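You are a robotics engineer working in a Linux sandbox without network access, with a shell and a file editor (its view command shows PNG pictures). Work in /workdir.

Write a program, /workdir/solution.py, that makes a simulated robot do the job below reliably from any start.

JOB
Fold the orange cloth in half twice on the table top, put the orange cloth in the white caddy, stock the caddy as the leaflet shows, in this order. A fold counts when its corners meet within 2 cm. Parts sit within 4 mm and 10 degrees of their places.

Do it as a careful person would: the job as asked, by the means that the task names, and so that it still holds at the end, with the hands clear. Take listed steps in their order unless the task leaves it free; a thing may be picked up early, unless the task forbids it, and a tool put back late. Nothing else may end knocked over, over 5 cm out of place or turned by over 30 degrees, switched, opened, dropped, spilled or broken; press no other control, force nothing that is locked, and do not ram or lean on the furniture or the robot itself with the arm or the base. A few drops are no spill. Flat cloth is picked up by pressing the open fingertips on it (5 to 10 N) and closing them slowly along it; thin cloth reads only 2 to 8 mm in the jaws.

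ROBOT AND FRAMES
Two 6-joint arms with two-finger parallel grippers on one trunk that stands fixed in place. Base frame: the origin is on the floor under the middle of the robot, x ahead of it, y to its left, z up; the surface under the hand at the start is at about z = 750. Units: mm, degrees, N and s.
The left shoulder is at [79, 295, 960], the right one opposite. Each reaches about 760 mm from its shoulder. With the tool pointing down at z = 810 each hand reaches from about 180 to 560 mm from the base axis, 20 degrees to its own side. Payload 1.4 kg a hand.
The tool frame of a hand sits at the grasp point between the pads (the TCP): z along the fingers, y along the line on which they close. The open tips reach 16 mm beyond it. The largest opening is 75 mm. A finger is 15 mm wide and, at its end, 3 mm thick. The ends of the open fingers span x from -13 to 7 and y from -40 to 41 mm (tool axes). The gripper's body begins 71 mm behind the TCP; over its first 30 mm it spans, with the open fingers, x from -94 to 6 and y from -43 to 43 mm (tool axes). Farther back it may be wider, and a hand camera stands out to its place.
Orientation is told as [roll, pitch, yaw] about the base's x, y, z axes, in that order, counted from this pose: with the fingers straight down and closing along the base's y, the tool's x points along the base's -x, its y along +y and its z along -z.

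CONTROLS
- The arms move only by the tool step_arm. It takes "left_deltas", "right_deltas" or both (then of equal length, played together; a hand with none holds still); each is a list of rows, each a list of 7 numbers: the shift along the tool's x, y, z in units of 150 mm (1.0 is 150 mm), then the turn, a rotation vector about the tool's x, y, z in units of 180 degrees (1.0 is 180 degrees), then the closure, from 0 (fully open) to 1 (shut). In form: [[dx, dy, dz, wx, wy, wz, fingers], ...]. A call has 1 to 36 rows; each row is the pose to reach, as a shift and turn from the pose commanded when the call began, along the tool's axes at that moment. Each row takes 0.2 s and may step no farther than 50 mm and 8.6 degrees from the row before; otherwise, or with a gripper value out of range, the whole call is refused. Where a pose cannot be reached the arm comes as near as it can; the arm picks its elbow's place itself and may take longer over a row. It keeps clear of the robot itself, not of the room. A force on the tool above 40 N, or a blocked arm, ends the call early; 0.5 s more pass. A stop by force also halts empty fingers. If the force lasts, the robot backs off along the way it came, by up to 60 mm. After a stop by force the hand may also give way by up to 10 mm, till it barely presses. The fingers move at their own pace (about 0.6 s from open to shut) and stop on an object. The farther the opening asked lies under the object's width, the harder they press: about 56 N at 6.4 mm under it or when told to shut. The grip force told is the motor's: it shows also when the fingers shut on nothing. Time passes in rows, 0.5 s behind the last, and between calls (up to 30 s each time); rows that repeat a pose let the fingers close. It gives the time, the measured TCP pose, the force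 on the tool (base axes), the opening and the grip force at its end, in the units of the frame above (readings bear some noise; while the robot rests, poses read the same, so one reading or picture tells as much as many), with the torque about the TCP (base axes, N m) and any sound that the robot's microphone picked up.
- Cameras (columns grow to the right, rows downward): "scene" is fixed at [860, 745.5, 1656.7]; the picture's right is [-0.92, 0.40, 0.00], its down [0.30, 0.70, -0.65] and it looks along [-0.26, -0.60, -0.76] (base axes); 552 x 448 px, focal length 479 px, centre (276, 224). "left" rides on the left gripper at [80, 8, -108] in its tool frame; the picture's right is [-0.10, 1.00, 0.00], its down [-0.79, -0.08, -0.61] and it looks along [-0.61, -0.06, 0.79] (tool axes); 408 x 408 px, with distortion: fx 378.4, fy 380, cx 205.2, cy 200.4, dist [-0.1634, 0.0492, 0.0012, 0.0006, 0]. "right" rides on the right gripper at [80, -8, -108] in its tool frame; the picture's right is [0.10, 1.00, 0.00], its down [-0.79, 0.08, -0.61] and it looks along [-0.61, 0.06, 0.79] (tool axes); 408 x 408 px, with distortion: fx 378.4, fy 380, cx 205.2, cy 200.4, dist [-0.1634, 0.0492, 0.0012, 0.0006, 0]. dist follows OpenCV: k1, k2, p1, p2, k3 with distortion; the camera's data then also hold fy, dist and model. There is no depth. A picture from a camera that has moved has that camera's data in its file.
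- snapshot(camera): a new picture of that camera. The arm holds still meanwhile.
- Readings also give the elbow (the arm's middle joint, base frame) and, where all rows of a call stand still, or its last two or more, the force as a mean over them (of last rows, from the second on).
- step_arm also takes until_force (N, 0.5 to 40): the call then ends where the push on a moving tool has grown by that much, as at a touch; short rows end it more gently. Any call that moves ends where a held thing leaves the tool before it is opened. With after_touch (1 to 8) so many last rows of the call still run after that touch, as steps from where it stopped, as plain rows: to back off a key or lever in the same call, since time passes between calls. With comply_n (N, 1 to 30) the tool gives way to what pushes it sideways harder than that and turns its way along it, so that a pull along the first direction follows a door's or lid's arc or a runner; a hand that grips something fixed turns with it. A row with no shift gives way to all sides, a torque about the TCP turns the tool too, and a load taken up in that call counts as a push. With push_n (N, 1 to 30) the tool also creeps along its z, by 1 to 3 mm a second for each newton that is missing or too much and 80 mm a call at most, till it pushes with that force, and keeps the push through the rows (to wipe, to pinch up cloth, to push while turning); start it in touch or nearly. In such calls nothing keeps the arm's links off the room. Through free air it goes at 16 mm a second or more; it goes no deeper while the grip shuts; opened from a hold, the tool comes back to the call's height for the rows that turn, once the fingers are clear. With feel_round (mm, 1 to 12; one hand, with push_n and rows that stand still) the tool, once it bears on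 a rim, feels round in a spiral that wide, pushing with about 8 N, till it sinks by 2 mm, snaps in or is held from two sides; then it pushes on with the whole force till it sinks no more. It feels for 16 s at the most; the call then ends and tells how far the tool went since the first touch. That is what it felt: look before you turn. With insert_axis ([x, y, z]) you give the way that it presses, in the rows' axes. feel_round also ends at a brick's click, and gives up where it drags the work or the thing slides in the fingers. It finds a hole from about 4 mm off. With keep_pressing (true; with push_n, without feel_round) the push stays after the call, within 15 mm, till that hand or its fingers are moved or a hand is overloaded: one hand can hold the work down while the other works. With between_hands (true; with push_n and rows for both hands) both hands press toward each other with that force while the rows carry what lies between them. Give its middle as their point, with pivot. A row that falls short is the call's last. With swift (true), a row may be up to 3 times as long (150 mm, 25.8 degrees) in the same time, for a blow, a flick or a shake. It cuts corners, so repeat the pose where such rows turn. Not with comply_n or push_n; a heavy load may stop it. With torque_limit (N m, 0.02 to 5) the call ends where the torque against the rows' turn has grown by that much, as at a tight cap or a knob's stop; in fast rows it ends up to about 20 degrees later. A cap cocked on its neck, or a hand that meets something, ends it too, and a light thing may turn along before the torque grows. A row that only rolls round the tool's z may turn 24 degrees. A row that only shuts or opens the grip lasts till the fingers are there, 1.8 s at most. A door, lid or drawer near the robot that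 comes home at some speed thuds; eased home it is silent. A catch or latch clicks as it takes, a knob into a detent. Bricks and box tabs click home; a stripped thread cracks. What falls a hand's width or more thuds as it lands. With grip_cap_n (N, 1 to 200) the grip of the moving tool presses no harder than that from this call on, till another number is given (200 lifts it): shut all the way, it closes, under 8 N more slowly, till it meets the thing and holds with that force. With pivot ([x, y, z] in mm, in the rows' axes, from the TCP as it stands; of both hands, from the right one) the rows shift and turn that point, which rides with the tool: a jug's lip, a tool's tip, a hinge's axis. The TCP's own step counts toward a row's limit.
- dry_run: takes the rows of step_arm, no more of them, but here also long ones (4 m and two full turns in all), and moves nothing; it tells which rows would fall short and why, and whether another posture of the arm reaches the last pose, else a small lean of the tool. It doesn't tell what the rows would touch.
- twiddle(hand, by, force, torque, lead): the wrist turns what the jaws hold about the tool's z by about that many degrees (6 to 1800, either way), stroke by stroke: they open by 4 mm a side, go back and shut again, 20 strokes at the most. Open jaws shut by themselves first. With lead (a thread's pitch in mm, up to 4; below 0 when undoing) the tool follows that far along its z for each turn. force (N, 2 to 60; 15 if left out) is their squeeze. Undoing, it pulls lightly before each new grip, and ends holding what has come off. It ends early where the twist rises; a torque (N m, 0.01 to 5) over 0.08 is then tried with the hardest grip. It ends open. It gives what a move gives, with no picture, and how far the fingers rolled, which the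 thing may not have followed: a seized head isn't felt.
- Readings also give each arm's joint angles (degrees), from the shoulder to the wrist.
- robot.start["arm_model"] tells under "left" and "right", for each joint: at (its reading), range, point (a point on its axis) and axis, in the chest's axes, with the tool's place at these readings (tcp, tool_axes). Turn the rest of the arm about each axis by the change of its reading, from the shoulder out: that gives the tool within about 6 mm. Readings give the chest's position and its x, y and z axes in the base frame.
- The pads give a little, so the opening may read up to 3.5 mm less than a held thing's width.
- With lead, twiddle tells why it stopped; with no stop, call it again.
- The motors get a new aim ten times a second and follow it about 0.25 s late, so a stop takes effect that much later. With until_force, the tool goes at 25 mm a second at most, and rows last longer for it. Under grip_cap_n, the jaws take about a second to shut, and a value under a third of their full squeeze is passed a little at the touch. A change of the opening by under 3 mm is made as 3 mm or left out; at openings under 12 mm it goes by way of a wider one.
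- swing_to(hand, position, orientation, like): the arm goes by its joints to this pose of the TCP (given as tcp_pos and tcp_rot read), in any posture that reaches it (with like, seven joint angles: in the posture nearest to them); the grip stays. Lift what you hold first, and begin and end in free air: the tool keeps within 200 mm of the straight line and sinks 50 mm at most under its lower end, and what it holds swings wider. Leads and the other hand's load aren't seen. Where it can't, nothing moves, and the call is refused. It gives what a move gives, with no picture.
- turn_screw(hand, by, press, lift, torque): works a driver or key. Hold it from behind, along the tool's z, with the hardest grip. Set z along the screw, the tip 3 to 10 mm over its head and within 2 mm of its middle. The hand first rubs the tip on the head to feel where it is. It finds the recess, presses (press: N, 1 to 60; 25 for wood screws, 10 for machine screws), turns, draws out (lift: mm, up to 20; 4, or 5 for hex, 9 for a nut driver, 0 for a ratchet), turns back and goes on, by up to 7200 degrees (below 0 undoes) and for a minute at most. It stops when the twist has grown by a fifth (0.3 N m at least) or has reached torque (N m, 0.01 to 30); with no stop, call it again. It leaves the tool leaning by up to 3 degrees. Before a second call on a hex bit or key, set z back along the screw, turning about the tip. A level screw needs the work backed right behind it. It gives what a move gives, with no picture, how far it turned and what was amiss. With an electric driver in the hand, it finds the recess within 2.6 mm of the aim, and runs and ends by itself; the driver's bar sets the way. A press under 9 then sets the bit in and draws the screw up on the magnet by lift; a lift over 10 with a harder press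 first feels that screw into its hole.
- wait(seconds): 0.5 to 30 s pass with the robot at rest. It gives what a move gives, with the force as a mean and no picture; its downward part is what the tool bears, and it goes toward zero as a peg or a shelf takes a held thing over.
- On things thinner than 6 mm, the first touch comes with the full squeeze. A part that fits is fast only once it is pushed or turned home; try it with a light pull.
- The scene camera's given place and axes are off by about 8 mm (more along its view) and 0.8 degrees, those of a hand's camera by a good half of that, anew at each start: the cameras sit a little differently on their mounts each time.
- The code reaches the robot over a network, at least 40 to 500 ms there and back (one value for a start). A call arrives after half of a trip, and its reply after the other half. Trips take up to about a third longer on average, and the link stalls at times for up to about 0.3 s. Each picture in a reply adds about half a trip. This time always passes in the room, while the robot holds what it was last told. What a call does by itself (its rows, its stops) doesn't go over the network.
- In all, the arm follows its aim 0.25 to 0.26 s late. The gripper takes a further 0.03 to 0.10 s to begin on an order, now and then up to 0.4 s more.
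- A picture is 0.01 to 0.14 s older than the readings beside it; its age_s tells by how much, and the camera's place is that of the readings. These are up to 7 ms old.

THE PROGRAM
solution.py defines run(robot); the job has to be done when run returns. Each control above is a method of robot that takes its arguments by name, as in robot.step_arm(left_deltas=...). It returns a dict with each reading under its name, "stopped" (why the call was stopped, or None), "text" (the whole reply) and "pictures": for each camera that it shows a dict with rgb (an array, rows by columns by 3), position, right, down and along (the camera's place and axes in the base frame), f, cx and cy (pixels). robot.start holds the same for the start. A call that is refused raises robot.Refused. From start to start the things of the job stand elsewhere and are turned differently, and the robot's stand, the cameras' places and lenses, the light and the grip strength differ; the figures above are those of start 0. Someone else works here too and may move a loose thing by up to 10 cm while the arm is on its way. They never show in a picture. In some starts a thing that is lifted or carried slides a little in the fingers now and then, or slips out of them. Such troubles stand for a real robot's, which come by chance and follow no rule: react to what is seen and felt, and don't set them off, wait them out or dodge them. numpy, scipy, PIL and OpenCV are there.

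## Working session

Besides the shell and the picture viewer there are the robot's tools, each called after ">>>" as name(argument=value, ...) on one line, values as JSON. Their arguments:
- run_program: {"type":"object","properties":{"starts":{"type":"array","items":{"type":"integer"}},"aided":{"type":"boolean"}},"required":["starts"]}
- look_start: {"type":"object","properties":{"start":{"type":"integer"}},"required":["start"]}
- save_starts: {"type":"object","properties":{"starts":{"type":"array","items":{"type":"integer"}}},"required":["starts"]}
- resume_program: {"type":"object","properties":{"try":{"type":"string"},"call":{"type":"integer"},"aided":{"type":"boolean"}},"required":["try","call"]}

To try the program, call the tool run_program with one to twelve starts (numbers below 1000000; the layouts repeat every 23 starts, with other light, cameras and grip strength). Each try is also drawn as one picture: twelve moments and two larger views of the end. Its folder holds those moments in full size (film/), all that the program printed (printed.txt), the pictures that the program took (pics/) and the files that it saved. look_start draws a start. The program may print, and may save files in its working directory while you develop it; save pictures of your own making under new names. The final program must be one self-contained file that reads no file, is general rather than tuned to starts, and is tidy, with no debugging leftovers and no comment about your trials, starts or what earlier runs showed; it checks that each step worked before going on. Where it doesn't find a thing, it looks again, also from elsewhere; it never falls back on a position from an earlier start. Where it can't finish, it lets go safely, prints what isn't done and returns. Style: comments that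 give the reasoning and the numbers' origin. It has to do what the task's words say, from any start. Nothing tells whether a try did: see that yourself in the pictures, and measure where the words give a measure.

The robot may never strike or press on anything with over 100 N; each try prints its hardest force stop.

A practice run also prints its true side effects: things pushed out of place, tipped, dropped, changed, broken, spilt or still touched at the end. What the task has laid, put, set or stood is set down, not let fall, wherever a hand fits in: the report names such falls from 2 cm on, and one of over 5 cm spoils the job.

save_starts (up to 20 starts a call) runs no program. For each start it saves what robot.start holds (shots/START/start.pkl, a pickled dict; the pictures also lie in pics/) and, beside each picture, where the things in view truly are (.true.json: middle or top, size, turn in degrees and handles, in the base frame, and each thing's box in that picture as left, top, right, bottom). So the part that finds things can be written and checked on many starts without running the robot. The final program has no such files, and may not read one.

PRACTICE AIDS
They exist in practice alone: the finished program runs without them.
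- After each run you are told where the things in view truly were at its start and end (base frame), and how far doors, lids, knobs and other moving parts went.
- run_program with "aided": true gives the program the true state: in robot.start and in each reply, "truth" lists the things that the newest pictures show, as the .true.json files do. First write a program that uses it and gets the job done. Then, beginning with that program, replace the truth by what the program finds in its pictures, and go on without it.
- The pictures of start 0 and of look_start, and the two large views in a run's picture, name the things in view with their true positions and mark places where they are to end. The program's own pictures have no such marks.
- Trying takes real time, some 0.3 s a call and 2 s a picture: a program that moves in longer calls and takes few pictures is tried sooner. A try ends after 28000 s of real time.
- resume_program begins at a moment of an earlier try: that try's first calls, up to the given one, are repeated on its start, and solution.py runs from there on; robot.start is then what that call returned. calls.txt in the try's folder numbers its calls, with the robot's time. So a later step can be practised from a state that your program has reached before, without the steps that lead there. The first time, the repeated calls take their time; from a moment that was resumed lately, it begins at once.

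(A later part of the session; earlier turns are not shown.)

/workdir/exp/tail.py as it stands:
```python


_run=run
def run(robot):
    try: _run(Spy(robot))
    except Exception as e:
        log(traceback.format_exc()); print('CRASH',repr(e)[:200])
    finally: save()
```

```bash
cd /workdir; ls; wc -l src/*.py; cat mk.sh; ls exp; ls runs | tail -20
```

```text
an1.py
an10.py
an11.py
an2.py
an3.py
an4.py
an5.py
an6.py
an7.py
an8.py
an9.py
exp
fake.py
lay.py
mk.sh
mont.py
old
pics
runs
shots
show.py
solution.py
src
start0
t_caddy.py
t_survey.py
tab.py
tl.sh
tmp
zoom.py
   172 src/10_geometry.py
   216 src/20_arm.py
   194 src/25_shape.py
   150 src/30_view.py
   132 src/40_caddy.py
   258 src/50_survey.py
   244 src/60_parts.py
   400 src/65_kit.py
   574 src/70_cloth.py
   242 src/80_stock.py
   103 src/90_run.py
  2685 total
#!/bin/bash
# mk.sh [exp/file.py] : tmp/sol.py = all modules + debug helpers (+ experiment); tmp/lib.py = modules alone
cat src/*.py > tmp/lib.py
cat src/*.py exp/dbg.py exp/hooks.py $@ exp/tail.py > tmp/sol.py
b1.py
base0.py
base1.py
c2.py
cl.py
common.py
d1.py
dbg.py
e1.py
e10.py
e11.py
e12.py
e13.py
e14.py
e2.py
e3.py
e4.py
e5.py
e6.py
e7.py
e8.py
e9.py
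f1.py
fakes.py
h1.py
hooks.py
j1.py
nostock.py
o1.py
r1.py
r2.py
r3.py
s1.py
tail.py
v.py
043_start2524
043_start2526
043_start2527
044_start2514
045_start2514
046_start2507
047_start2526
048_start2490
049_start2514
050_start2507
051_start2526
052_start2490
053_start2514
054_start2507
055_start2526
056_start2490
057_start2514
058_start2507
059_start2526
060_start2490
```

```bash
cd /workdir; cat src/70_cloth.py
```

```text
# ------------------------------------------------------------------ seeing the cloth

CLOTH, LAYER = 246.0, 6.0    # its side and its thickness
LEFT, RIGHT, NEAR, FAR = -1, 1, -1, 1


def cloth_rim(view, room, top):
    """The outline of a cloth that is `top` high: points (x, y) in the room's frame, and their outward normals."""
    mask = cv2.morphologyEx(orange(view) * view.clear, cv2.MORPH_OPEN, np.ones((3, 3)))
    mask = cv2.morphologyEx(mask, cv2.MORPH_CLOSE, np.ones((11, 11))).astype(np.uint8)    # the dark gaps between layers
    contours = cv2.findContours(mask, cv2.RETR_EXTERNAL, cv2.CHAIN_APPROX_NONE)[0]
    rim = [np.zeros((0, 4))]

    def outward(points):
        return unit(np.roll(points, -5, 0) - np.roll(points, 5, 0)) @ vec((0, 1), (-1, 0))

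    for contour in contours:
        if cv2.contourArea(contour) > max(300, 0.2 * max(map(cv2.contourArea, contours))):
            spots = contour[:, 0] + 0.5 * outward(contour[:, 0].astype(float))
            # The camera sees the foot of an edge that faces it, and the top of one that faces away.
            foot, brink = [room.local(view.on_level(spots, TABLE_Z + z))[:, :2] for z in (2, top - 2)]
            normals = -outward(foot)
            facing = (normals * (room.local(view.pose[0])[:2] - foot)).sum(1) > 0
            rim.append(np.c_[np.where(facing[:, None], foot, brink), normals][view.shows(spots + 4 * outward(spots))])
    return np.hsplit(np.vstack(rim), 2)


def cloth_corner(rim, side, end=NEAR):
    """Where a side's edge and the near or far edge of an outline meet, or None."""
    points, normals = rim
    if len(points) < 30:
        return None
    tip = points[(points @ (side, end)).argmax()]
    lines = []
    for out in ((0, end), (side, 0)):
        on = points[(normals @ out > 0.8) & (abs(norm(points - tip) - 29) < 25)]
        if len(on) < 10 or norm(np.ptp(on, axis=0)) < 14:
            return None
        lines.append(cv2.fitLine(on.astype(np.float32), cv2.DIST_HUBER, 0.7, 0.01, 0.001).reshape(2, 2))
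    (a, on_a), (b, on_b) = lines
    if abs(a @ b) > 0.6:
        return None
    corner = on_a + a * np.linalg.solve(np.c_[a, -b], on_b - on_a)[0]
    return corner.astype(float) if norm(corner - tip) < 20 else None


def along_rim(rim, corner, distance, reach):
    """The point on the line of an outline's near edge at `distance` to the right of a corner, or None. The
    line is fitted to what lies within `reach` of that corner."""
    offsets = rim[0][rim[1][:, 1] < -0.8] - corner
    offsets = offsets[(abs(offsets[:, 1]) < 0.35 * abs(offsets[:, 0]) + 3) & (norm(offsets) < reach)]
    if len(offsets) < 20 or np.ptp(offsets[:, 0]) < 40:
        return None
    way = cv2.fitLine(offsets.astype(np.float32), cv2.DIST_HUBER, 0.7, 0.01, 0.001)[:2, 0]
    return corner + distance * way * np.sign(way[0])


# ------------------------------------------------------------------ folding the cloth

# Pinched up from the flat, the cloth comes with a pleat of any depth, too uncertain for corners that are to
# meet. So it is slid a little over the table's edge and taken by its faces. A finger needs 13 mm of it;
# from 20 mm on, it droops.
OVERHANG = 16.0
INSET = 22.0    # mm from a corner to the fingers that hold it, as a rule
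LEAST_GAP = {1: 1.8, 2: 4.15, 4: 7.4}    # squeezed, so many layers read more than this
PRESS = 4.0     # N on the cloth, to slide it
CLOTH_LEFT = CADDY_HALF + 17    # where its left edge is to be: beside the caddy, far from the parts


class Cloth:
    """Both folds bring the corners to the table's near edge, where a hand can take them again.
    A hand's `jaws` are (slant, lean, camera): see `axes`."""

    def __init__(self, kit):
        self.kit, self.survey, self.room = kit, kit.survey, kit.room
        self.hands = {LEFT: self.survey.arms["left"], RIGHT: self.survey.arms["right"]}
        self.layers = 1
        self.open_side = None    # where all four corners lie after the second fold
        self.corners = vec((CLOTH_LEFT, 0), (CLOTH_LEFT + CLOTH, 0))    # the near ones, left and right
        self.outline = None    # as last measured
        self.hooks = {}    # by arm: the held corner from the fingertips, as the cloth lay when it was taken
        self.turned_side = RIGHT    # the end that the second fold turns over
        self.inset = INSET
        self.thin_grips = 0    # how often the fingers have missed a layer at this step

    @property
    def top(self):
        return self.layers * LAYER

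    @property
    def overhang(self):
        """Of two layers the upper one lies a little farther in, and must overhang too."""
        return OVERHANG + 3 * (self.layers == 2) + 3 * min(self.thin_grips, 2)

    def corner(self, side):
        return self.corners[(side + 1) // 2]

    def grip_spot(self, side):
        return self.corner(side) + unit(self.corner(-side) - self.corner(side)) * self.inset

    def tip(self, arm):
        return self.room.local(fingertips(arm))

    def past(self, view):
        """A view without the parts and the other hand."""
        other = self.room.other(self.survey.arms[view.side])
        return view.without(np.vstack([self.kit.balls(), body(other, other.pose, other.gap)]))

    def rim(self, view):
        return cloth_rim(self.past(view), self.room, self.top)

    def near_corners(self, rim):
        """By side, those that an outline shows. The second crease is a wide loop and makes no corner."""
        sides = (LEFT, RIGHT) if self.layers < 4 else (self.open_side,)
        seen = {side: corner for side in sides if (corner := cloth_corner(rim, side)) is not None}
        if self.layers == 4 and seen:
            seen[-self.open_side] = along_rim(rim, seen[self.open_side], -self.open_side * CLOTH / 2, 80)
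        return {side: corner for side, corner in seen.items() if corner is not None}

    def measure(self, depth=60):
        """Looks for the near corners and the outline up to `depth` mm in. It looks from before the edge,
        where the lowest layer, whose height is known, makes the outline."""
        width = CLOTH / (2 if self.layers == 4 else 1)
        aims, found, views = self.corners, {}, []
        for attempt in range(6):
            points = self.room.at(*(aims[:, None] + grid((-20, 20), (-10, depth))).reshape(-1, 2).T)
            arms = sorted(self.kit.arms, key=lambda arm: norm(points.mean(0) - TURRET[arm.side]))
            self.room.park(arms[1])
            views.append(self.survey.look(arms[0], points, 130 + 0.85 * width + 40 * attempt, earlier=views,
                                          slope=unit(self.room.frame[1] @ (0, 0.1 * self.layers, -1))))
            self.survey.see_edge(views[-1])
            rim = self.rim(views[-1])
            found.update(self.near_corners(rim))
            if len(found) == 2 and abs(norm(found[RIGHT] - found[LEFT]) - width) < 25 + 10 * attempt:
                self.corners, self.outline = vec(found[LEFT], found[RIGHT]), rim[0]
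                return
            # Look again where the cloth was seen, or farther along.
            aims = vec(*np.percentile(rim[0], (3, 97), axis=0)) if len(rim[0]) else aims + (150 * (-1) ** attempt, 50)
            aims[:, 1] = aims[:, 1].min()
        raise Trouble("the cloth's corners were not found")

    def has_moved(self, arm):
        """Whether a new picture misses the outline where it was."""
        view = self.past(self.survey.picture(arm))
        view.clear = cv2.erode(view.clear, np.ones((15, 15)), borderValue=0)
        old = self.outline[self.outline[:, 1] > 0]    # what overhangs may droop, and looks different from each side
        steep = unit(view.pose[0] - self.room.at(*old.T))[:, 2] > 0.6
        old = old[view.shows(view.project(self.room.at(*old.T))) & steep][::3]
        new = np.vstack([self.rim(self.survey.update(view))[0], (0, 0)])
        return len(old) > 10 and np.median(norm(old[:, None] - new).min(1)) > 12 + self.top / 2

    def choose(self, options):
        """For one arm or both: of many ways, those that suit best together. An arm's ways are given as their
        costs and their stages, each stage as (poses by way and moment, gap, weight). Returns the total cost
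        and the ways' numbers by arm."""
        best, balls, costs = {}, [], []
        for arm, (cost, *stages) in options.items():
            for poses, _, weight in stages:
                rooms = joint_room(arm.joints(poses))
                cost = cost + weight * (np.maximum(20 - rooms, 0) ** 2 / 500 + np.maximum(6 - rooms, 0) ** 2).sum((1, 2))
            tried = np.argsort(cost)[:250]
            for poses, gap, weight in stages:
                cost[tried] += weight * self.room.strain(arm, chosen(poses, tried), gap, (self.room.other(arm).side,)).sum(1) / 3
            best[arm] = tried[np.argsort(cost[tried])[:25]]
            balls.append(np.hstack([body(arm, chosen(poses, best[arm]), gap)[..., len(FINGER_BALLS):, :] for poses, gap, _ in stages]))
            costs.append(cost[best[arm]])
        total = costs[0]
        if len(options) == 2:
            total = costs[0][:, None] + costs[1] + [(crowding(one, balls[1]) ** 2).sum((1, 2)) / 3 for one in balls[0]]
        return total.min(), {arm: best[arm][i] for arm, i in zip(best, np.unravel_index(total.argmin(), total.shape))}

    def approach(self, poses, openings):
        if len(poses) == 1:
            self.room.park(self.room.other(next(iter(poses))))
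        for number, arm in enumerate(sorted(poses, key=lambda arm: apart(arm.pose, poses[arm])[0])):
            self.room.travel(arm, poses[arm], opening=openings[arm], ask=number == 0)

    def drag(self, starts, ends):
        """Presses shut fingertips on the cloth at one or two places, and slides these to their ends."""
        turns = grid(range(-60, 61, 30), range(-10, 31, 10), range(-105, 106, 15))

        def option(arm, i):
            points = self.room.at(*vec(starts[i], starts[i], ends[i]).T, self.top + vec(35, -4, -4))
            axes = tool(arm.bearing(points[1]) + turns[:, 0], turns[:, 1], turns[:, 2])
            return (turns[:, 1] / 25) ** 2 + (turns[:, 0] / 100) ** 2, (placed(points, axes[:, None]), 0, 1)

        teams = [self.kit.arms] if len(starts) == 2 else [[arm] for arm in self.kit.arms]
        teams = [{arm: option(arm, i) for i, arm in enumerate(team)} for team in teams]
        (_, numbers), team = min(((self.choose(team), team) for team in teams), key=lambda pair: pair[0][0])
        hovers, presses = [{arm: chosen(team[arm][1][0], (numbers[arm], moment)) for arm in team} for moment in (0, 1)]
        self.approach(hovers, dict.fromkeys(team, 0))
        if any(self.has_moved(arm) for arm in team):
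            return
        glide({arm: [shifted(pose, 12 * Z), pose, arm.leaning(pose, FINGERTIPS, -PRESS * Z)]
               for arm, pose in presses.items()}, 45, free=False)
        shifts = {arm: self.room.at(*end) - self.room.at(*start) for arm, start, end in zip(team, starts, ends)}
        goals = {arm: fingertips(arm) + shift for arm, shift in shifts.items()}
        # The soft arm lags by 10 to 20 mm. It is led on bit by bit, as too much overhang cannot be undone.
        glide({arm: [arm.leaning(placed(goals[arm], presses[arm][1]), FINGERTIPS, PRESS * (0.2 * unit(shift) - Z))]
               for arm, shift in shifts.items()}, 45, free=False)
        inward = self.room.frame[1][:, 1]
        for _ in range(6):
            rests = {arm: at_height(goals[arm] - fingertips(arm), 0) for arm in team}
            if max(abs(rest @ inward) for rest in rests.values()) < 1.6:
                break
            glide({arm: [shifted(arm.pose, 0.7 * rest + np.clip(rest @ inward, -1.5, 1.5) * inward)]
                   for arm, rest in rests.items()}, 30, free=False, onward=True)
        glide({arm: [arm.leaning(arm.pose, FINGERTIPS, -PRESS * Z)] for arm in team}, 60, free=False)
        glide({arm: [shifted(arm.pose, 10 * Z), shifted(arm.pose, 60 * Z)] for arm in team}, 70)

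    def bring(self, sides):
        """Slides the cloth until it overhangs the edge at the sides that are to be taken."""
        taken = np.isin((LEFT, RIGHT), sides)
        for attempt in range(7):
            self.measure()
            along, width = unit(self.corners[1] - self.corners[0]), norm(self.corners[1] - self.corners[0])
            if self.layers == 4:    # one hand is all that fits
                shares, goals = vec(0.5), self.corners - (0, self.grip_spot(*sides)[1] + OVERHANG)
            else:
                shares, goals = vec(0.15, 0.85), np.c_[CLOTH_LEFT + vec(0, width), np.where(taken, -self.overhang, -4)]
            off, slacks = abs(goals - self.corners), np.where(taken, 3.5, 10)
            if (off[:, 1] < slacks + 0.5 * attempt).all() and off[:, 0].mean() < 10 + 5 * attempt:
                return
            starts, ends = [corners[0] + np.outer(shares, corners[1] - corners[0]) for corners in (self.corners, goals)]
            inward = np.maximum(16 - np.minimum(starts, ends)[:, 1:], 25)    # the fingers stay over the table
            self.drag(starts + inward * (-along[1], along[0]), ends + inward * (0, 1))
        raise Trouble("the cloth could not be slid to the table's edge")

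    def axes(self, jaws):
        """Tool axes with one finger above the other: they point into the table, `slant` degrees from the
        vertical, and `lean` to the right along their pads. The `camera` is on that side of them."""
        slant, lean, camera = np.moveaxis(np.asarray(jaws, float), -1, 0)
        return self.room.frame[1] @ about(X, slant) @ about(-Y, lean) @ about(Z, 90 + 90 * camera) @ FINGERS_DOWN

    def jaws(self, axes, camera):
        """The reverse of `axes`. A roll of the fingers shows as a camera's side that is not quite whole."""
        slant, lean, roll = Rotation.from_matrix(self.room.frame[1].T @ axes @ FINGERS_DOWN).as_euler("XYZ", degrees=True)
        return vec(slant, -lean, camera + wrap(roll - 90 - 90 * camera) / 90)

    def jaw_pose(self, points, gaps, jaws):
        """The poses that bring the lower fingertip to points in the room's frame."""
        axes = self.axes(jaws)
        anchors = FINGERTIPS + (np.sign(jaws[..., 2]) * gaps / 2)[..., None] * Y
        return placed(carried(self.room.frame, points), axes, anchors)

    @property
    def headroom(self):
        """How high the upper finger stays: the creases are loops, and raise the layers near them."""
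        return 1.25 * self.top + 7

    def scoop_way(self, side, slant):
        """Rows (x, y, z, gap) for the lower fingertip: from above, down past the overhang, in under it, up, and
        only then to the table's edge. The upper one stays off the cloth to the last, or it would rake more in."""
        rise = np.sin(np.radians(slant))[..., None]
        low = -np.minimum(22, FULL_GAP * rise - self.headroom + 2)
        ys = np.r_[[-self.overhang - 15] * 3, -11, -9, -8, -2]
        zs = np.where(np.isin(np.arange(7), (2, 3)), low, vec(60, 15, 0, 0, -8, 3, 5))
        gaps = np.clip((self.headroom - np.where(np.arange(7) < 2, low, zs)) / rise, 12, FULL_GAP)
< truncated lines 261-340 >
...       steps = int(max(apart(last[arm], wish[arm])[0] for arm in wish) / 45) + 1
            for step in range(1, steps + 1):
                like = self.room.contrive({arm: blend(last[arm], wish[arm], step / steps) for arm in wish}, 4, like)
                for arm, pose in like.items():
                    ways[arm].append(pose)
            last = wish
        return glide(ways, speed)

    def carry(self, wishes, speed):
        stopped = self.lead(wishes, speed) and self.lead(wishes[-1:], speed / 2)
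        if stopped or min(arm.gap for arm in self.hooks) < 1:
            raise Trouble(f"the cloth could not be carried: {stopped or 'it slipped out'}")

    def after_trouble(self):
        """Lays down near the edge what the hands still hold."""
        arms = list(self.hooks)
        if arms:
            self.lead([{arm: ((max(self.tip(arm)[0], CLOTH_LEFT), 0, self.top + 12), arm.pose[1]) for arm in arms}], 60)
            grip({arm: [40] * 2 for arm in arms})
            self.unhook()
            glide({arm: [backed(arm.pose, 45), shifted(backed(arm.pose, 45), 30 * Z)] for arm in arms}, 60)

    def unhook(self):
        for arm in self.hooks:
            arm.load = NO_LOAD
        self.hooks = {}

    def rim_below(self, arm, camera):
        """The outline of what lies under a hand that holds the cloth, which hides all beyond its lower finger."""
        view = self.survey.picture(arm)
        self.survey.see_edge(view, 8, 1)
        a, b = view.project(carried(arm.pose, vec((0, 16 * camera, 200), (0, 16 * camera, -20))))
        beside = (np.dstack(np.meshgrid(*map(np.arange, view.size))) - a) @ vec(b[1] - a[1], a[0] - b[0]) * camera > 0
        view.clear = view.clear * beside
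        return self.rim(view)

    def let_go(self, cameras, steepest=90):
        """Draws the lower fingers out from under the laid edge; wide open, the upper ones stay off it. The cloth
        would ride along on a flat finger, so the slant may be brought down to `steepest` meanwhile."""
        rows = vec((0, 0, 0, 0), (0, -4, 2, 20), (0, -16, 3, 48), (0, -38, 5, 48), (0, -52, 50, 48))
        ways = {arm: np.r_[self.tip(arm), arm.gap] + rows for arm in self.hooks}
        like, jaws = {arm: arm.pose for arm in ways}, {arm: [self.jaws(arm.pose[1], cameras[arm])] for arm in ways}
        self.unhook()
        for row, share in enumerate((0.7, 1, 1, 1), 1):
            poses = {arm: self.jaw_pose(way[row, :3], way[row, 3], jaws[arm][0] - share * max(jaws[arm][0][0] - steepest, 0) * X)
                     for arm, way in ways.items()}
            like = self.room.contrive({arm: (carried(pose, FINGERTIPS), pose[1]) for arm, pose in poses.items()}, rows[row, 3], like)
            for arm, pose in like.items():
                jaws[arm].append(self.jaws(pose[1], cameras[arm]))
        self.trace(ways, jaws, 45, free=False)

    def above(self, takes, corners, middle, inward, up, slant=None):
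        """A wish for `carry`: the held corners that far toward the middle, inward and up from the lying ones.
        `takes` gives by arm the side of its lying corner and its jaws."""
        return {arm: (np.r_[corners[side] + (-side * (abs(self.hooks[arm][0]) + middle), inward - self.hooks[arm][1]), self.top + up],
                      self.axes((slant or jaws[0], *jaws[1:]))) for arm, (side, jaws) in takes.items()}

    def seek(self, takes, expected, looks):
        """The lying corners by side, as far as they are seen from the `looks` above their expected places."""
        seen = {}
        for look in looks:
            self.carry([self.above(takes, expected | seen, *look)], 70)
            rims = {side: self.rim_below(arm, jaws[2]) for arm, (side, jaws) in takes.items()}
            for side, rim in rims.items():
                corner = cloth_corner(rim, side)
                if corner is not None and norm(corner - expected[side]) < 55:
                    seen[side] = corner
            if len(seen) == 1 < len(takes):    # the other one lies along the edge
                (side, corner), = seen.items()
                corner = along_rim([*map(np.vstack, zip(*rims.values()))], corner, -side * (CLOTH - 5), CLOTH)
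                seen.update({} if corner is None else {-side: corner})
            if len(seen) == len(takes):
                break
        return seen

    def lay(self, takes, corners, way):
        """Brings the held corners down on the lying ones and lets go."""
        self.carry([self.above(takes, corners, *row) for row in way], 45)
        self.carry([self.above(takes, corners, *way[-1])], 45)    # the soft arm may have stayed short
        self.let_go({arm: jaws[2] for arm, (_, jaws) in takes.items()}, 32)
        self.layers, self.thin_grips = 2 * self.layers, 0
        for side, place in corners.items():
            self.corner(side)[:] = place

    def first_fold(self):
        """The far corners are out of the hands' reach. So the cloth is lifted by its near ones and trailed
        onto the table, its far corners ending at the edge; then the held ones are brought back onto them."""
        # Rows (y, z, slant). Hung clear of the table, the cloth comes up over the edge taut and straight.
        way = vec((-12, 45, 27), (-45, 235, 27), (-45, 110, 27), (30, 100, 27), (100, 100, 27), (178, 110, 27),
                  (135, 85, 27), (70, 68, 20), (22, 15, 27))
        # The right end is laid nearer to the robot, where a hand has more freedom; but a part may be in its way.
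        self.layers = 2
        self.turned_side = LEFT if 1.5 * self.plan_turn(LEFT)[0] + 3 < self.plan_turn(RIGHT)[0] else RIGHT
        self.layers, self.inset = 1, INSET
        for attempt in range(5):
            self.bring((LEFT, RIGHT))
            options, choices = {}, {}
            for side, arm in self.hands.items():
                jaws, costs, scoop = self.scooping(side)
                points = np.c_[np.full(len(way), self.grip_spot(side)[0]), way[:, :2]]
                choices[arm], options[arm] = jaws, (costs, *scoop, self.carrying(points[2:], way[2:, 2], jaws))
            numbers = self.choose(options)[1]
            if self.scoop({arm: (side, choices[arm][numbers[arm]]) for side, arm in self.hands.items()}, attempt == 0):
                break
        else:
            raise Trouble("the cloth's corners could not be taken")
        takes = {arm: (side, np.r_[27, choices[arm][numbers[arm], 1:]]) for side, arm in self.hands.items()}
        xs = {side: self.tip(arm)[0] - side for side, arm in self.hands.items()}
        higher, expected = dict.fromkeys(xs, 0), {side: vec(self.corner(side)[0], 0) for side in xs}

        def trail(rows, speed):
            self.carry([{arm: ((xs[side], y, z + higher[side] * (y > 150)), self.axes(jaws))
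                         for arm, (side, jaws) in takes.items()} for y, z, _ in rows], speed)

        trail(way[:1], 60)
        trail(way[1:3], 110)
        trail(way[3:7], 85)
        for again in (True, True, False):
            seen = self.seek(takes, expected, [(0, 72, 66, 9), (0, 45, 62, 9), (0, 18, 50, 9)])
            # A corner that still overhangs droops, and looks nearer to the edge than it is: it is drawn farther in.
            ys = {side: seen[side][1] if side in seen else -20 for side in xs}
            if min(ys.values()) > -8 or not again:
                break
            higher = {side: higher[side] + np.clip(1.2 * (10 - ys[side]), 0, 35) for side in xs}
            trail(way[[6, 5, 6]], 85)
        # Turning an end over will shift its two layers by 15 mm inward and 8 mm along; half of that is laid in
        # the other way. Let go, the corners come to lie 30 mm from the fingertips' place, square to the crease.
        lying = expected | seen
        shift = 4 * self.turned_side - 30 * unit(lying[RIGHT] - lying[LEFT])[1]
        aims = {side: corner + (shift, 6 * (side == self.turned_side)) for side, corner in lying.items()}
        # The crease rolls on as far as it is ever pulled, and not back: the first row is just taut.
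        self.lay(takes, aims, [(0, 42, 62, 9), (0, 15, 22), (0, 8, 6)])
        if not self.corners_meet():
            self.layers = 1    # hung by the corners that stick out, it will be flat again
            raise Trouble("the first fold's corners do not meet")

    def corners_meet(self):
        """Layers that are 2 cm apart make the outline about as much larger than the folded cloth. It is seen a
        few mm too large in any case, and too small where a hand hides it."""
        self.measure(140)
        sides = np.sort(cv2.minAreaRect(self.outline.astype(np.float32))[1])
        return (sides < (CLOTH / 2 + 17, CLOTH * 2 / self.layers + 17 + 12 * (self.layers == 2))).all()

    def turning(self, side, jaws, slants):
        """The fingertips' points, and the axes for these jaws and laying slants, that turn this side's end over.
        The hand turns with the cloth and only bends it; a twist would swing the lying half round."""
        shares = np.arange(1, 7) / 8
        start, end = np.r_[self.grip_spot(side) + (0, OVERHANG), 8], np.r_[self.grip_spot(-side) + (0, OVERHANG), 40]
        # The fingers go round the crease, a little within the length of the end that they hold.
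        points = start + np.outer(0.5 - 0.5 * np.cos(np.pi * shares), end - start) + np.outer(np.sin(np.pi * shares), (97 - self.inset) * Z)
        points[:, 1] += (0, 0, 5, 15, 25, 35)
        rolled = self.room.frame[1] @ about(Y, -side * 180 * shares) @ self.room.frame[1].T
        bent = jaws[..., None, :] + (180 - slants - jaws[..., 0])[..., None, None] * shares[:, None] * X
        return points, rolled @ self.axes(bent)

    def rolling(self, side):
        """Plans to turn the end at this side over onto the other. Returns the cost, the arm, the jaws that take
        the end and those that lay it. The steeper these are, the less flat the end comes to lie."""
        jaws, costs, scoop = self.scooping(side, (-side,))    # the camera passes under the hand
        number, slants = grid(range(len(jaws)), range(30, 71, 10)).astype(int).T
        skew = heading(self.corners[1] - self.corners[0])
        laying = np.c_[slants, -jaws[number, 1] - 2 * skew, -jaws[number, 2]]
        costs = costs[number] + ((70 - slants) / 20) ** 2
        points = np.r_[self.grip_spot(-side), self.top] + vec((0, 18, 8), (0, -20, 8), (0, 52, 50))
        over, axes = self.turning(side, jaws[number], slants)
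        stages = (*[(chosen(poses, number), *rest) for poses, *rest in scoop], (placed(self.room.at(*over.T), axes), 8, 0.3),
                  self.carrying(points, np.c_[slants, slants, 0 * slants + 25], laying))
        cost, numbers = min((self.choose({arm: (costs, *stages)}) for arm in self.kit.arms), key=lambda pair: pair[0])
        (arm, best), = numbers.items()
        return cost, arm, jaws[number[best]], laying[best]

    def plan_turn(self, side):
        """Where the robot's body or a part is in the hand's way, the end is taken farther from its corner."""
        plans = {}
        for inset in (INSET, INSET + 9, INSET + 18):
            self.inset = inset
            plans[inset] = self.rolling(side)
        self.inset = min(plans, key=lambda inset: plans[inset][0] * (1 + (inset - INSET) / 40) + (inset - INSET) / 2)
        return plans[self.inset]

    def second_fold(self):
        """One hand takes an end by its two corners and turns it over onto the other end."""
        side = self.turned_side
        for attempt in range(5):
            self.bring((side,))
            _, arm, jaws, laying = self.plan_turn(side)
            if self.scoop({arm: (side, jaws)}, attempt == 0):
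                break
        else:
            raise Trouble("the folded cloth's end could not be taken")
        self.carry([{arm: wish} for wish in zip(*self.turning(side, jaws, laying[0]))], 75)
        # The end's far corner hangs down and sticks where it first touches. So the end is carried 45 mm too far
        # inward, and trailed back into place.
        takes, expected = {arm: (-side, laying)}, {-side: self.corner(-side) - (8 * side, 0)}
        seen = self.seek(takes, expected, [(10, 32, 50, 25), (10, 38, 55, 10), (25, 28, 55, 15)])
        self.lay(takes, expected | seen, [(3, 13, 27, (laying[0] + 25) / 2), (0, -13 - max(45 - laying[0], 0) / 3, 8)])
        self.corner(side)[:] = self.corner(-side) + (side * CLOTH / 2, 0)
        self.open_side = -side

    def put_in(self):
        """Takes the folded cloth by its near edge and lays it in the caddy's tray."""
        side, self.inset = self.open_side, 45    # four layers hang straight only if held near the middle
        # It is laid 15 mm short of the block, which leaves the finger room to come out; in the tray's middle
        # if a hand reaches that. Rows (x, y, z, slant) from there: the hand moves back from the moment that the
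        # hanging edge touches, or this would curl under.
        places = self.room.local(carried(self.survey.caddy, grid(vec(0, 20, 40) + 16 * side, [BLOCK_FRONT - 126], [TRAY_FLOOR + 12])))
        way = vec((0, 76, 122, 45), (0, 62, 95, 45), (0, 24, 42, 45), (0, 0, 0, 45), (0, -42, 2, 45))
        for attempt in range(5):
            self.bring((side,))
            jaws, costs, scoop = self.scooping(side)
            number, place = grid(range(len(jaws)), range(len(places))).astype(int).T
            stages = (*[(chosen(poses, number), *rest) for poses, *rest in scoop],
                      self.carrying(places[place, None] + way[2:, :3], way[2:, 3], jaws[number]))
            (arm, best), = min((self.choose({arm: (costs[number] + 0.3 * place, *stages)}) for arm in self.kit.arms),
                               key=lambda pair: pair[0])[1].items()
            jaws, place = jaws[number[best]], places[place[best]]
            if self.scoop({arm: (side, jaws)}, attempt == 0):
                break
        else:
            raise Trouble("the folded cloth could not be taken")
        x, laying = self.tip(arm)[0], np.r_[way[-1, 3], jaws[1:]]
        self.carry([{arm: (point, self.axes(jaws))} for point in ((x, 2, 45), (x, 10, 135))], 70)
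        for rows, speed in ((way[:1], 110), (way[1:-1], 55)):
            self.carry([{arm: (place + row[:3], self.axes(laying))} for row in rows], speed)
        self.let_go({arm: laying[2]}, 35)

    def is_in(self):
        """Whether the cloth's outline lies within the tray. From now on the hands keep clear of it there."""
        view = self.survey.look(self.hands[LEFT], self.survey.caddy_corners(), 320)
        self.survey.see_caddy(view, 30)
        rim = self.room.at(*self.rim(view)[0].T, TRAY_RIM)
        self.room.things["cloth"] = np.c_[rim, np.full(len(rim), 6)][::12]
        x, y, _ = ((rim - self.survey.caddy[0]) @ self.survey.caddy[1]).T
        inside = (abs(x) < CADDY_HALF + 8) & (y > TRAY_BACK - 8) & (y < BLOCK_FRONT + 12)
        return inside.sum() > max(100, 0.9 * len(rim))
```

```bash
cd /workdir; sed -n 255,345p src/70_cloth.py; cat src/90_run.py
```

```text
        only then to the table's edge. The upper one stays off the cloth to the last, or it would rake more in."""
        rise = np.sin(np.radians(slant))[..., None]
        low = -np.minimum(22, FULL_GAP * rise - self.headroom + 2)
        ys = np.r_[[-self.overhang - 15] * 3, -11, -9, -8, -2]
        zs = np.where(np.isin(np.arange(7), (2, 3)), low, vec(60, 15, 0, 0, -8, 3, 5))
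        gaps = np.clip((self.headroom - np.where(np.arange(7) < 2, low, zs)) / rise, 12, FULL_GAP)
        return np.stack(np.broadcast_arrays(self.grip_spot(side)[0], ys, zs, gaps), -1)

    def scooping(self, side, cameras=(LEFT, RIGHT)):
        """All jaws worth trying for a scoop at this side, how ill they suit it, and its stages for `choose`."""
        jaws = grid(range(25, 56, 5), range(-50, 51, 10), cameras)
        jaws = jaws[FULL_GAP * np.sin(np.radians(jaws[:, 0])) > self.headroom + 10]
        way = self.scoop_way(side, jaws[:, 0])[:, [0, 2, 3, 6], :3]
        costs = ((jaws[:, 0] - 38 - self.top / 2) / 15) ** 2 + (jaws[:, 1] / 40) ** 4
        return jaws, costs, [(self.jaw_pose(way[:, :3], 70, jaws[:, None]), 70, 1),
                             (self.jaw_pose(way[:, 3:], 30, jaws[:, None]), 30, 1),
                             (self.jaw_pose(way[:, 3:], 4, jaws[:, None]), 4, 1)]

    def carrying(self, points, slants, jaws):
        """The stage for `choose` in which shut jaws are at these points and slants. It weighs less, for
        `carry` can lean them."""
        jaws = np.stack(np.broadcast_arrays(slants, jaws[:, 1:2], jaws[:, 2:]), -1)
        return self.jaw_pose(points, 0, jaws), 8, 0.7

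    def trace(self, ways, jaws, speed, free=True):
        """Takes each lower fingertip through its rows (x, y, z, gap), the fingers in step with the arm. Its
        jaws are the same throughout, or given for each row."""
        ways = {arm: np.c_[way, np.broadcast_to(jaws[arm], (len(way), 3))] for arm, way in ways.items()}
        steps = abs(np.diff([*ways.values()], axis=1))
        spans = np.max([norm(steps[..., :3]), steps[..., 3] / 3, norm(steps[..., 4:6])], (0, 1))
        marks = np.r_[0, np.cumsum(np.ceil(spans / (0.2 * speed)))]
        where = np.r_[1:marks[-1] + 1, marks[-1]]
        paths, openings = {}, {}
        for arm, way in ways.items():
            rows = np.stack([np.interp(where, marks, column) for column in way.T], 1)
            paths[arm] = list(zip(*self.jaw_pose(rows[:, :3], rows[:, 3], rows[:, 4:])))
            openings[arm] = np.interp(where - 1, marks, way[:, 3])    # the arm follows a row later than they do
        return drive(paths, free, openings=openings)

    def scoop(self, takes, wary):
        """Takes the near edge by its faces; `takes` gives (side, jaws) by arm. Returns whether all are held.
        A close look refines the corners. If it disagrees with their measure, a `wary` hand does not try."""
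        jaws = {arm: one for arm, (_, one) in takes.items()}

        def ways():
            return {arm: self.scoop_way(side, one[0]) for arm, (side, one) in takes.items()}

        self.approach({arm: self.jaw_pose(way[0, :3], way[0, 3], jaws[arm]) for arm, way in ways().items()},
                      {arm: way[0, 3] for arm, way in ways().items()})
        for arm, (side, _) in takes.items():
            view, measured, wanted = self.survey.picture(arm), self.corners.copy(), (self.grip_spot(side)[0], -self.overhang)
            self.survey.see_edge(view, 8, 1)
            seen = self.near_corners(self.rim(view))
            for one in seen if self.layers == 4 else {side} & set(seen):
                self.corner(one)[:] = seen[one]
            if side not in seen or (abs(self.grip_spot(side) - wanted) > (15, 8)).any():
                self.corners = measured
                if wary and side in seen or self.has_moved(arm):
                    return False
        stopped = (self.trace({arm: way[:3] for arm, way in ways().items()}, jaws, 80)
                   or self.trace({arm: way[2:] for arm, way in ways().items()}, jaws, 35))
        if not stopped:
            # The lower finger lifts a stack against the upper one, which would rake its top layer outward.
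            lift = (0, 0, 2, 0) + (self.top - LAYER) * vec(0, 0.25, 1, 0)
            self.trace({arm: np.vstack([way[-1], way[-1] * (1, 1, 1, 0) + lift]) for arm, way in ways().items()},
                       jaws, 30, free=False)
            grip({arm: [0, 0] for arm in takes}, grip_cap_n=200)
        gaps = vec(*[arm.gap for arm in takes])
        thin = not stopped and gaps.min() < LEAST_GAP[self.layers] - 0.25 * self.thin_grips
        self.thin_grips += thin
        # More than half its thickness is a turned corner or the table.
        if not stopped and not thin and gaps.max() < self.top / 2 + 2:
            for arm, (side, _) in takes.items():
                self.hooks[arm] = vec(self.corner(side)[0], self.grip_spot(side)[1]) - self.tip(arm)[:2]
                arm.load = vec((*FINGERTIPS, 3))
            return True
        self.trace({arm: np.vstack([np.r_[self.tip(arm), arm.gap], way[-1:0:-1]]) for arm, way in ways().items()}, jaws, 50)
        return False

    def lead(self, wishes, speed):
        """Takes the holding hands' fingertips through (point, axes) by arm, leaning them where they must."""
        like, ways = {arm: arm.pose for arm in self.hooks}, {arm: [] for arm in self.hooks}
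        last = {arm: (fingertips(arm), arm.pose[1]) for arm in self.hooks}
        for wish in wishes:
            wish = {arm: (self.room.at(*point), axes) for arm, (point, axes) in wish.items()}
            steps = int(max(apart(last[arm], wish[arm])[0] for arm in wish) / 45) + 1
            for step in range(1, steps + 1):
                like = self.room.contrive({arm: blend(last[arm], wish[arm], step / steps) for arm in wish}, 4, like)
                for arm, pose in like.items():
                    ways[arm].append(pose)
            last = wish


# ------------------------------------------------------------------ the job

class Job:
    """The steps in their order, each checked, and tried again where it has gone wrong."""

    def __init__(self, robot):
        self.survey = Survey(robot)
        self.room, self.kit = self.survey.room, Kit(self.survey)
        self.cloth, self.stocking = Cloth(self.kit), Stocking(self.kit)
        # A picture that shows too little can also upset a fit.
        self.mishaps = Trouble, robot.Refused, ValueError, cv2.error
        self.undone = ["first fold", "second fold", "cloth in the caddy",
                       *[f"{part.name} in its hole" for part in self.kit.parts]]

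    def attempt(self, step, part=None, tries=5):
        """Runs a step, which may concern a part, until it succeeds or has had its tries."""
        trouble = None
        for _ in range(tries):
            try:
                if trouble is not None:
                    self.recover(trouble, part)
                return step() if part is None else step(part)
            except self.mishaps as new:
                print(f"Trouble: {new}")
                trouble = new
        raise trouble

    def recover(self, trouble, part):
        kit = self.kit
        self.cloth.after_trouble()
        kit.after_trouble()
        if kit.part not in (None, part):
            kit.set_down(kit.free_spots(kit.part))
        if isinstance(trouble, Cramped):
            kit.make_room(part)

    def clear_cloth(self):
        """Takes the bottles off the cloth and out of the hands' way."""
        kit = self.kit
        for part in sorted(kit.parts, key=lambda part: self.room.local(part.pose[0])[0]):
            if not part.slim and self.room.local(part.balls()[:, :3])[:, 0].min() < CLOTH_WORK[0]:
                try:
                    self.attempt(kit.clear, part)
                except self.mishaps:
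                    if part.pose is None or not part.upright:    # one that stands can be worked round
                        raise

    def fold_and_put_in(self):
        cloth, room = self.cloth, self.room
        # The parts topple at a touch, and so they do when their board is pushed.
        room.berth, room.boxes["board"] = 8, [box(room.frame, (420, TABLE_END), (5, 260), (0, BOARD))]
        self.attempt(cloth.first_fold, tries=3)
        self.undone.remove("first fold")
        self.attempt(cloth.second_fold, tries=2)
        if self.attempt(cloth.corners_meet):
            self.undone.remove("second fold")
        self.attempt(lambda: self.stocking.locate(cloth.hands[LEFT]))
        self.attempt(cloth.put_in, tries=2)
        if not self.attempt(cloth.is_in):
            raise Trouble("the cloth does not lie in the tray")
        self.undone.remove("cloth in the caddy")
        room.berth = 0
        del room.boxes["board"]

    def stock(self):
        self.undone.append("caddy back in its place")
        self.attempt(self.stocking.bring)
        for part in self.kit.parts:
            try:
                self.attempt(self.stocking.stock, part, 7)
                self.undone.remove(f"{part.name} in its hole")
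            except self.mishaps:
                self.let_go()    # the other parts can still be stocked
        self.attempt(self.stocking.put_back)
        self.undone.remove("caddy back in its place")

    def work(self):
        self.attempt(self.survey.begin, tries=2)
        self.attempt(self.kit.begin, tries=2)
        self.clear_cloth()
        self.fold_and_put_in()
        self.stock()

    def let_go(self):
        """Sets down whatever a hand still holds."""
        self.attempt(lambda: self.recover(None, None), tries=3)

    def withdraw(self):
        self.let_go()
        for arm in self.kit.arms:
            self.attempt(lambda: self.room.park(arm), tries=2)


def run(robot):
    job = Job(robot)
    for stage in (job.work, job.withdraw):
        try:
            stage()
        except job.mishaps as trouble:
            print(f"Given up: {trouble}")
    print("Not done: " + ", ".join(job.undone) if job.undone else "The job is done.")
```

```bash
cd /workdir; cat exp/r2.py; cat tmp/mkq.py; cat exp/j1.py; cat tmp/ed.py; sed -n 1,30p src/40_caddy.py
```

```text
exec(open('/workdir/exp/r1.py').read().split('def tr(')[0])
def side_view(S,arm,target,slope,dist):
    mount=S.mounts[arm.side]
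    turns=grid(range(-90,91,15),range(-35,86,10),range(-180,181,20))
    axes=tool(arm.bearing(target)+turns[:,0],turns[:,1],turns[:,2]); poses=placed(target,axes,mount[0]+SIGHT*dist)
    q=arm.joints(poses); cost=10*(1-(axes@SIGHT)@slope)+1000*(joint_room(q).min(1)<6)+0.3*(1+(axes@mount[1][:,1])[:,2])
    b=np.argsort(cost)[:300]; i=b[(cost[b]+S.room.strain(arm,chosen(poses,b),75,('left',),margin=20)).argmin()]
    S.room.travel(arm,chosen(poses,i),opening=75,ask=False)
def run(robot):
    q=pop(); S,C=restore(robot,q['run'],q['pic']); C.layers=4; arm=S.arms['left']; R=S.arms['right']; jaws=vec(*q['jaws']); arm.load=vec((*FINGERTIPS,3))
    S.room.things['kit']=np.c_[S.room.at(*grid((440,500,560,620),(60,130,200)).T,60),np.full(12,75)]
    arm.swing(shifted(arm.pose,3*Z)); C.hooks[arm]=vec(-45,-16); R.swing(shifted(R.pose,3*Z))
    place=S.room.local(carried(S.caddy,vec(q.get('x',-16),q['y'],TRAY_FLOOR+12)))
    x=C.tip(arm)[0]
    def ax(sl): return C.axes(np.r_[sl,jaws[1:]])
    C.carry([{arm:(p,C.axes(jaws))} for p in ((x,2,45),(x,10,135))],70)
    W=q['way']
    C.carry([{arm:(place+W[0][0][:3],ax(W[0][0][3]))}],110)
    if q.get('see'): side_view(S,R,S.room.at(0,190,60),unit(S.room.frame[1]@(-1,-0.15,-0.25)),330)
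    def show(tag):
        if q.get('see'): S.picture(R); scene()
        else: S.picture(arm)
        log('STATE',tag,len(LOG)-1,TS())
    show('hung')
    for rows in W[1:]:
        C.carry([{arm:(place+r[:3],ax(r[3]))} for r in rows],q.get('speed',55)); show('row')
    if 'last' in q:
        arm.load=NO_LOAD
        for r in q['last']: C.carry([{arm:(place+r[:3],ax(r[3]))}],40)
        show('low')
    t=C.tip(arm); T0=TC()
    if 'go' in q: exec(q['go'])
    else: _lg(C,{arm:jaws[2]},35)
    show('free'); S.picture(arm); T=TC(); o=[3,0,1,2]
    print(q.get('v'),'tip',t.round(),'dy0',(T0[o,1]-T0[3,1])[1:].round(),'laid',(T0[3]-t).round(),'free',(T[3]-t).round(),'z',T[o,2].round(),'dy',(T[o,1]-T[3,1])[1:].round(),'dx',(T[o,0]-T[3,0])[1:].round(),max(gaps(6)))
    if q.get('top'): S.look(arm,S.caddy_corners(),300)
import json,sys
ST={2507:('043_start2507',46,[50,-20,1]),2514:('043_start2514',48,[50,-30,1]),2526:('043_start2526',40,[50,-20,1]),2511:('043_start2511',43,[50,-10,1]),2490:('042_start2490',39,[45,10,-1]),2487:('042_start2487',41,[50,-20,1])}
def Q(*items):
    json.dump([dict(run=ST[s][0],pic=ST[s][1],jaws=ST[s][2],**v) for s,v in items],open('/workdir/tmp/q.json','w'))
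BEF={2507:[8,7,12,-2,1,-2],2514:[6,5,9,4,0,-8],2526:[5,-1,1,4,5,6],2511:[5,-11,-4,6,3,-2],2490:[2,6,1,4,7,20],2487:[-2,-5,-14,5,-4,12]}
def Q3(V,*items): Q(*[(s,dict(V=V,order=list(o),before=BEF[s])) for s,o in items])
_print=print
def print(*a,**k):
    if a and str(a[0]).startswith(('Trouble','Given')):
        log('TROUBLE',traceback.format_exc()); _print('['+str(a[0])[:70]+']',end=' ')
    else: _print(*a,**k)
def after(cls,name,f):
    g=getattr(cls,name)
    def h(s,*a,**k):
        r=g(s,*a,**k); f(s,r,*a); return r
    setattr(cls,name,h)
def say(*a): _print(*a,round(NOW['t']),end='| '); log('@@',*a)
def GG(n): return gaps(n) if NOW['robot'].start.get('truth') else ''
after(Kit,'begin',lambda s,r:(log('## parts',*[P(p) for p in s.parts]),say('found')))
after(Job,'clear_cloth',lambda s,r:say('clear'))
after(Cloth,'corners_meet',lambda s,r:say(f'F{s.layers//2}',int(r),GG(2 if s.layers==2 else 6)))
after(Cloth,'is_in',lambda s,r:(log('STATE in',TS()),say('in',int(r),GG(6))))
after(Stocking,'bring',lambda s,r:say('drawn'))
after(Stocking,'stock',lambda s,r,p:say(p.name[:3]))
after(Stocking,'put_back',lambda s,r:say('back',(s.spot()-s.home).round(),GG(6)))
def edit(p,*pairs):
    p='/workdir/'+p; s=open(p).read()
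    for a,b in pairs:
        assert a in s,(p,a[:60]); s=s.replace(a,b)
    open(p,'w').write(s)
def between(p,a,b,new):
    p='/workdir/'+p; s=open(p).read(); i=s.index(a); j=s.index(b,i) if b else len(s); open(p,'w').write(s[:i]+new+s[j:])

# ------------------------------------------------------------------ the caddy

# Measured in its pictures. Origin: on the table under the tray's middle; y points to the holes.
CADDY_HALF, TRAY_BACK, BLOCK_FRONT, BLOCK_BACK = 125.0, -97.0, 98.0, 154.0
TRAY_FLOOR, TRAY_RIM, BLOCK_TOP, WALL = 4.0, 22.0, 36.0, 4.5
HOLE_X, HOLE_Y, CHAMFER = (-95.7, -46.7, 4.2, 60.1, 104.0), 126.2, 2.6
HOLE_RADII, HOLE_DEPTH = (15.8, 18.4, 18.4, 6.2, 6.7), 32.0


def flat_pose(spot):
    """The pose of something that stands on the table at spot = (x, y, yaw)."""
    return at_height(spot, TABLE_Z), turn(spot[2] * Z)


def caddy_boxes(pose):
    """The block with the holes and the tray's three other walls."""
    across, along = (-CADDY_HALF, CADDY_HALF), (TRAY_BACK, BLOCK_FRONT)
    return [box(pose, across, (BLOCK_FRONT - WALL, BLOCK_BACK), (0, BLOCK_TOP)),
            box(pose, across, (TRAY_BACK, TRAY_BACK + WALL), (0, TRAY_RIM)),
            *[box(pose, (x, x + WALL), along, (0, TRAY_RIM)) for x in (-CADDY_HALF, CADDY_HALF - WALL)]]


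def caddy_edges(eye, density=1):
    """Points on the caddy's outline and in its holes as seen from `eye`, with their tangents. The
    white side is always on the same hand of the tangent."""
    points, outward = [], []

    def ridge(a, b, face1, face2, rounding, n):
        p = np.linspace(a, b, n * density) - rounding * (face1 + face2)
```

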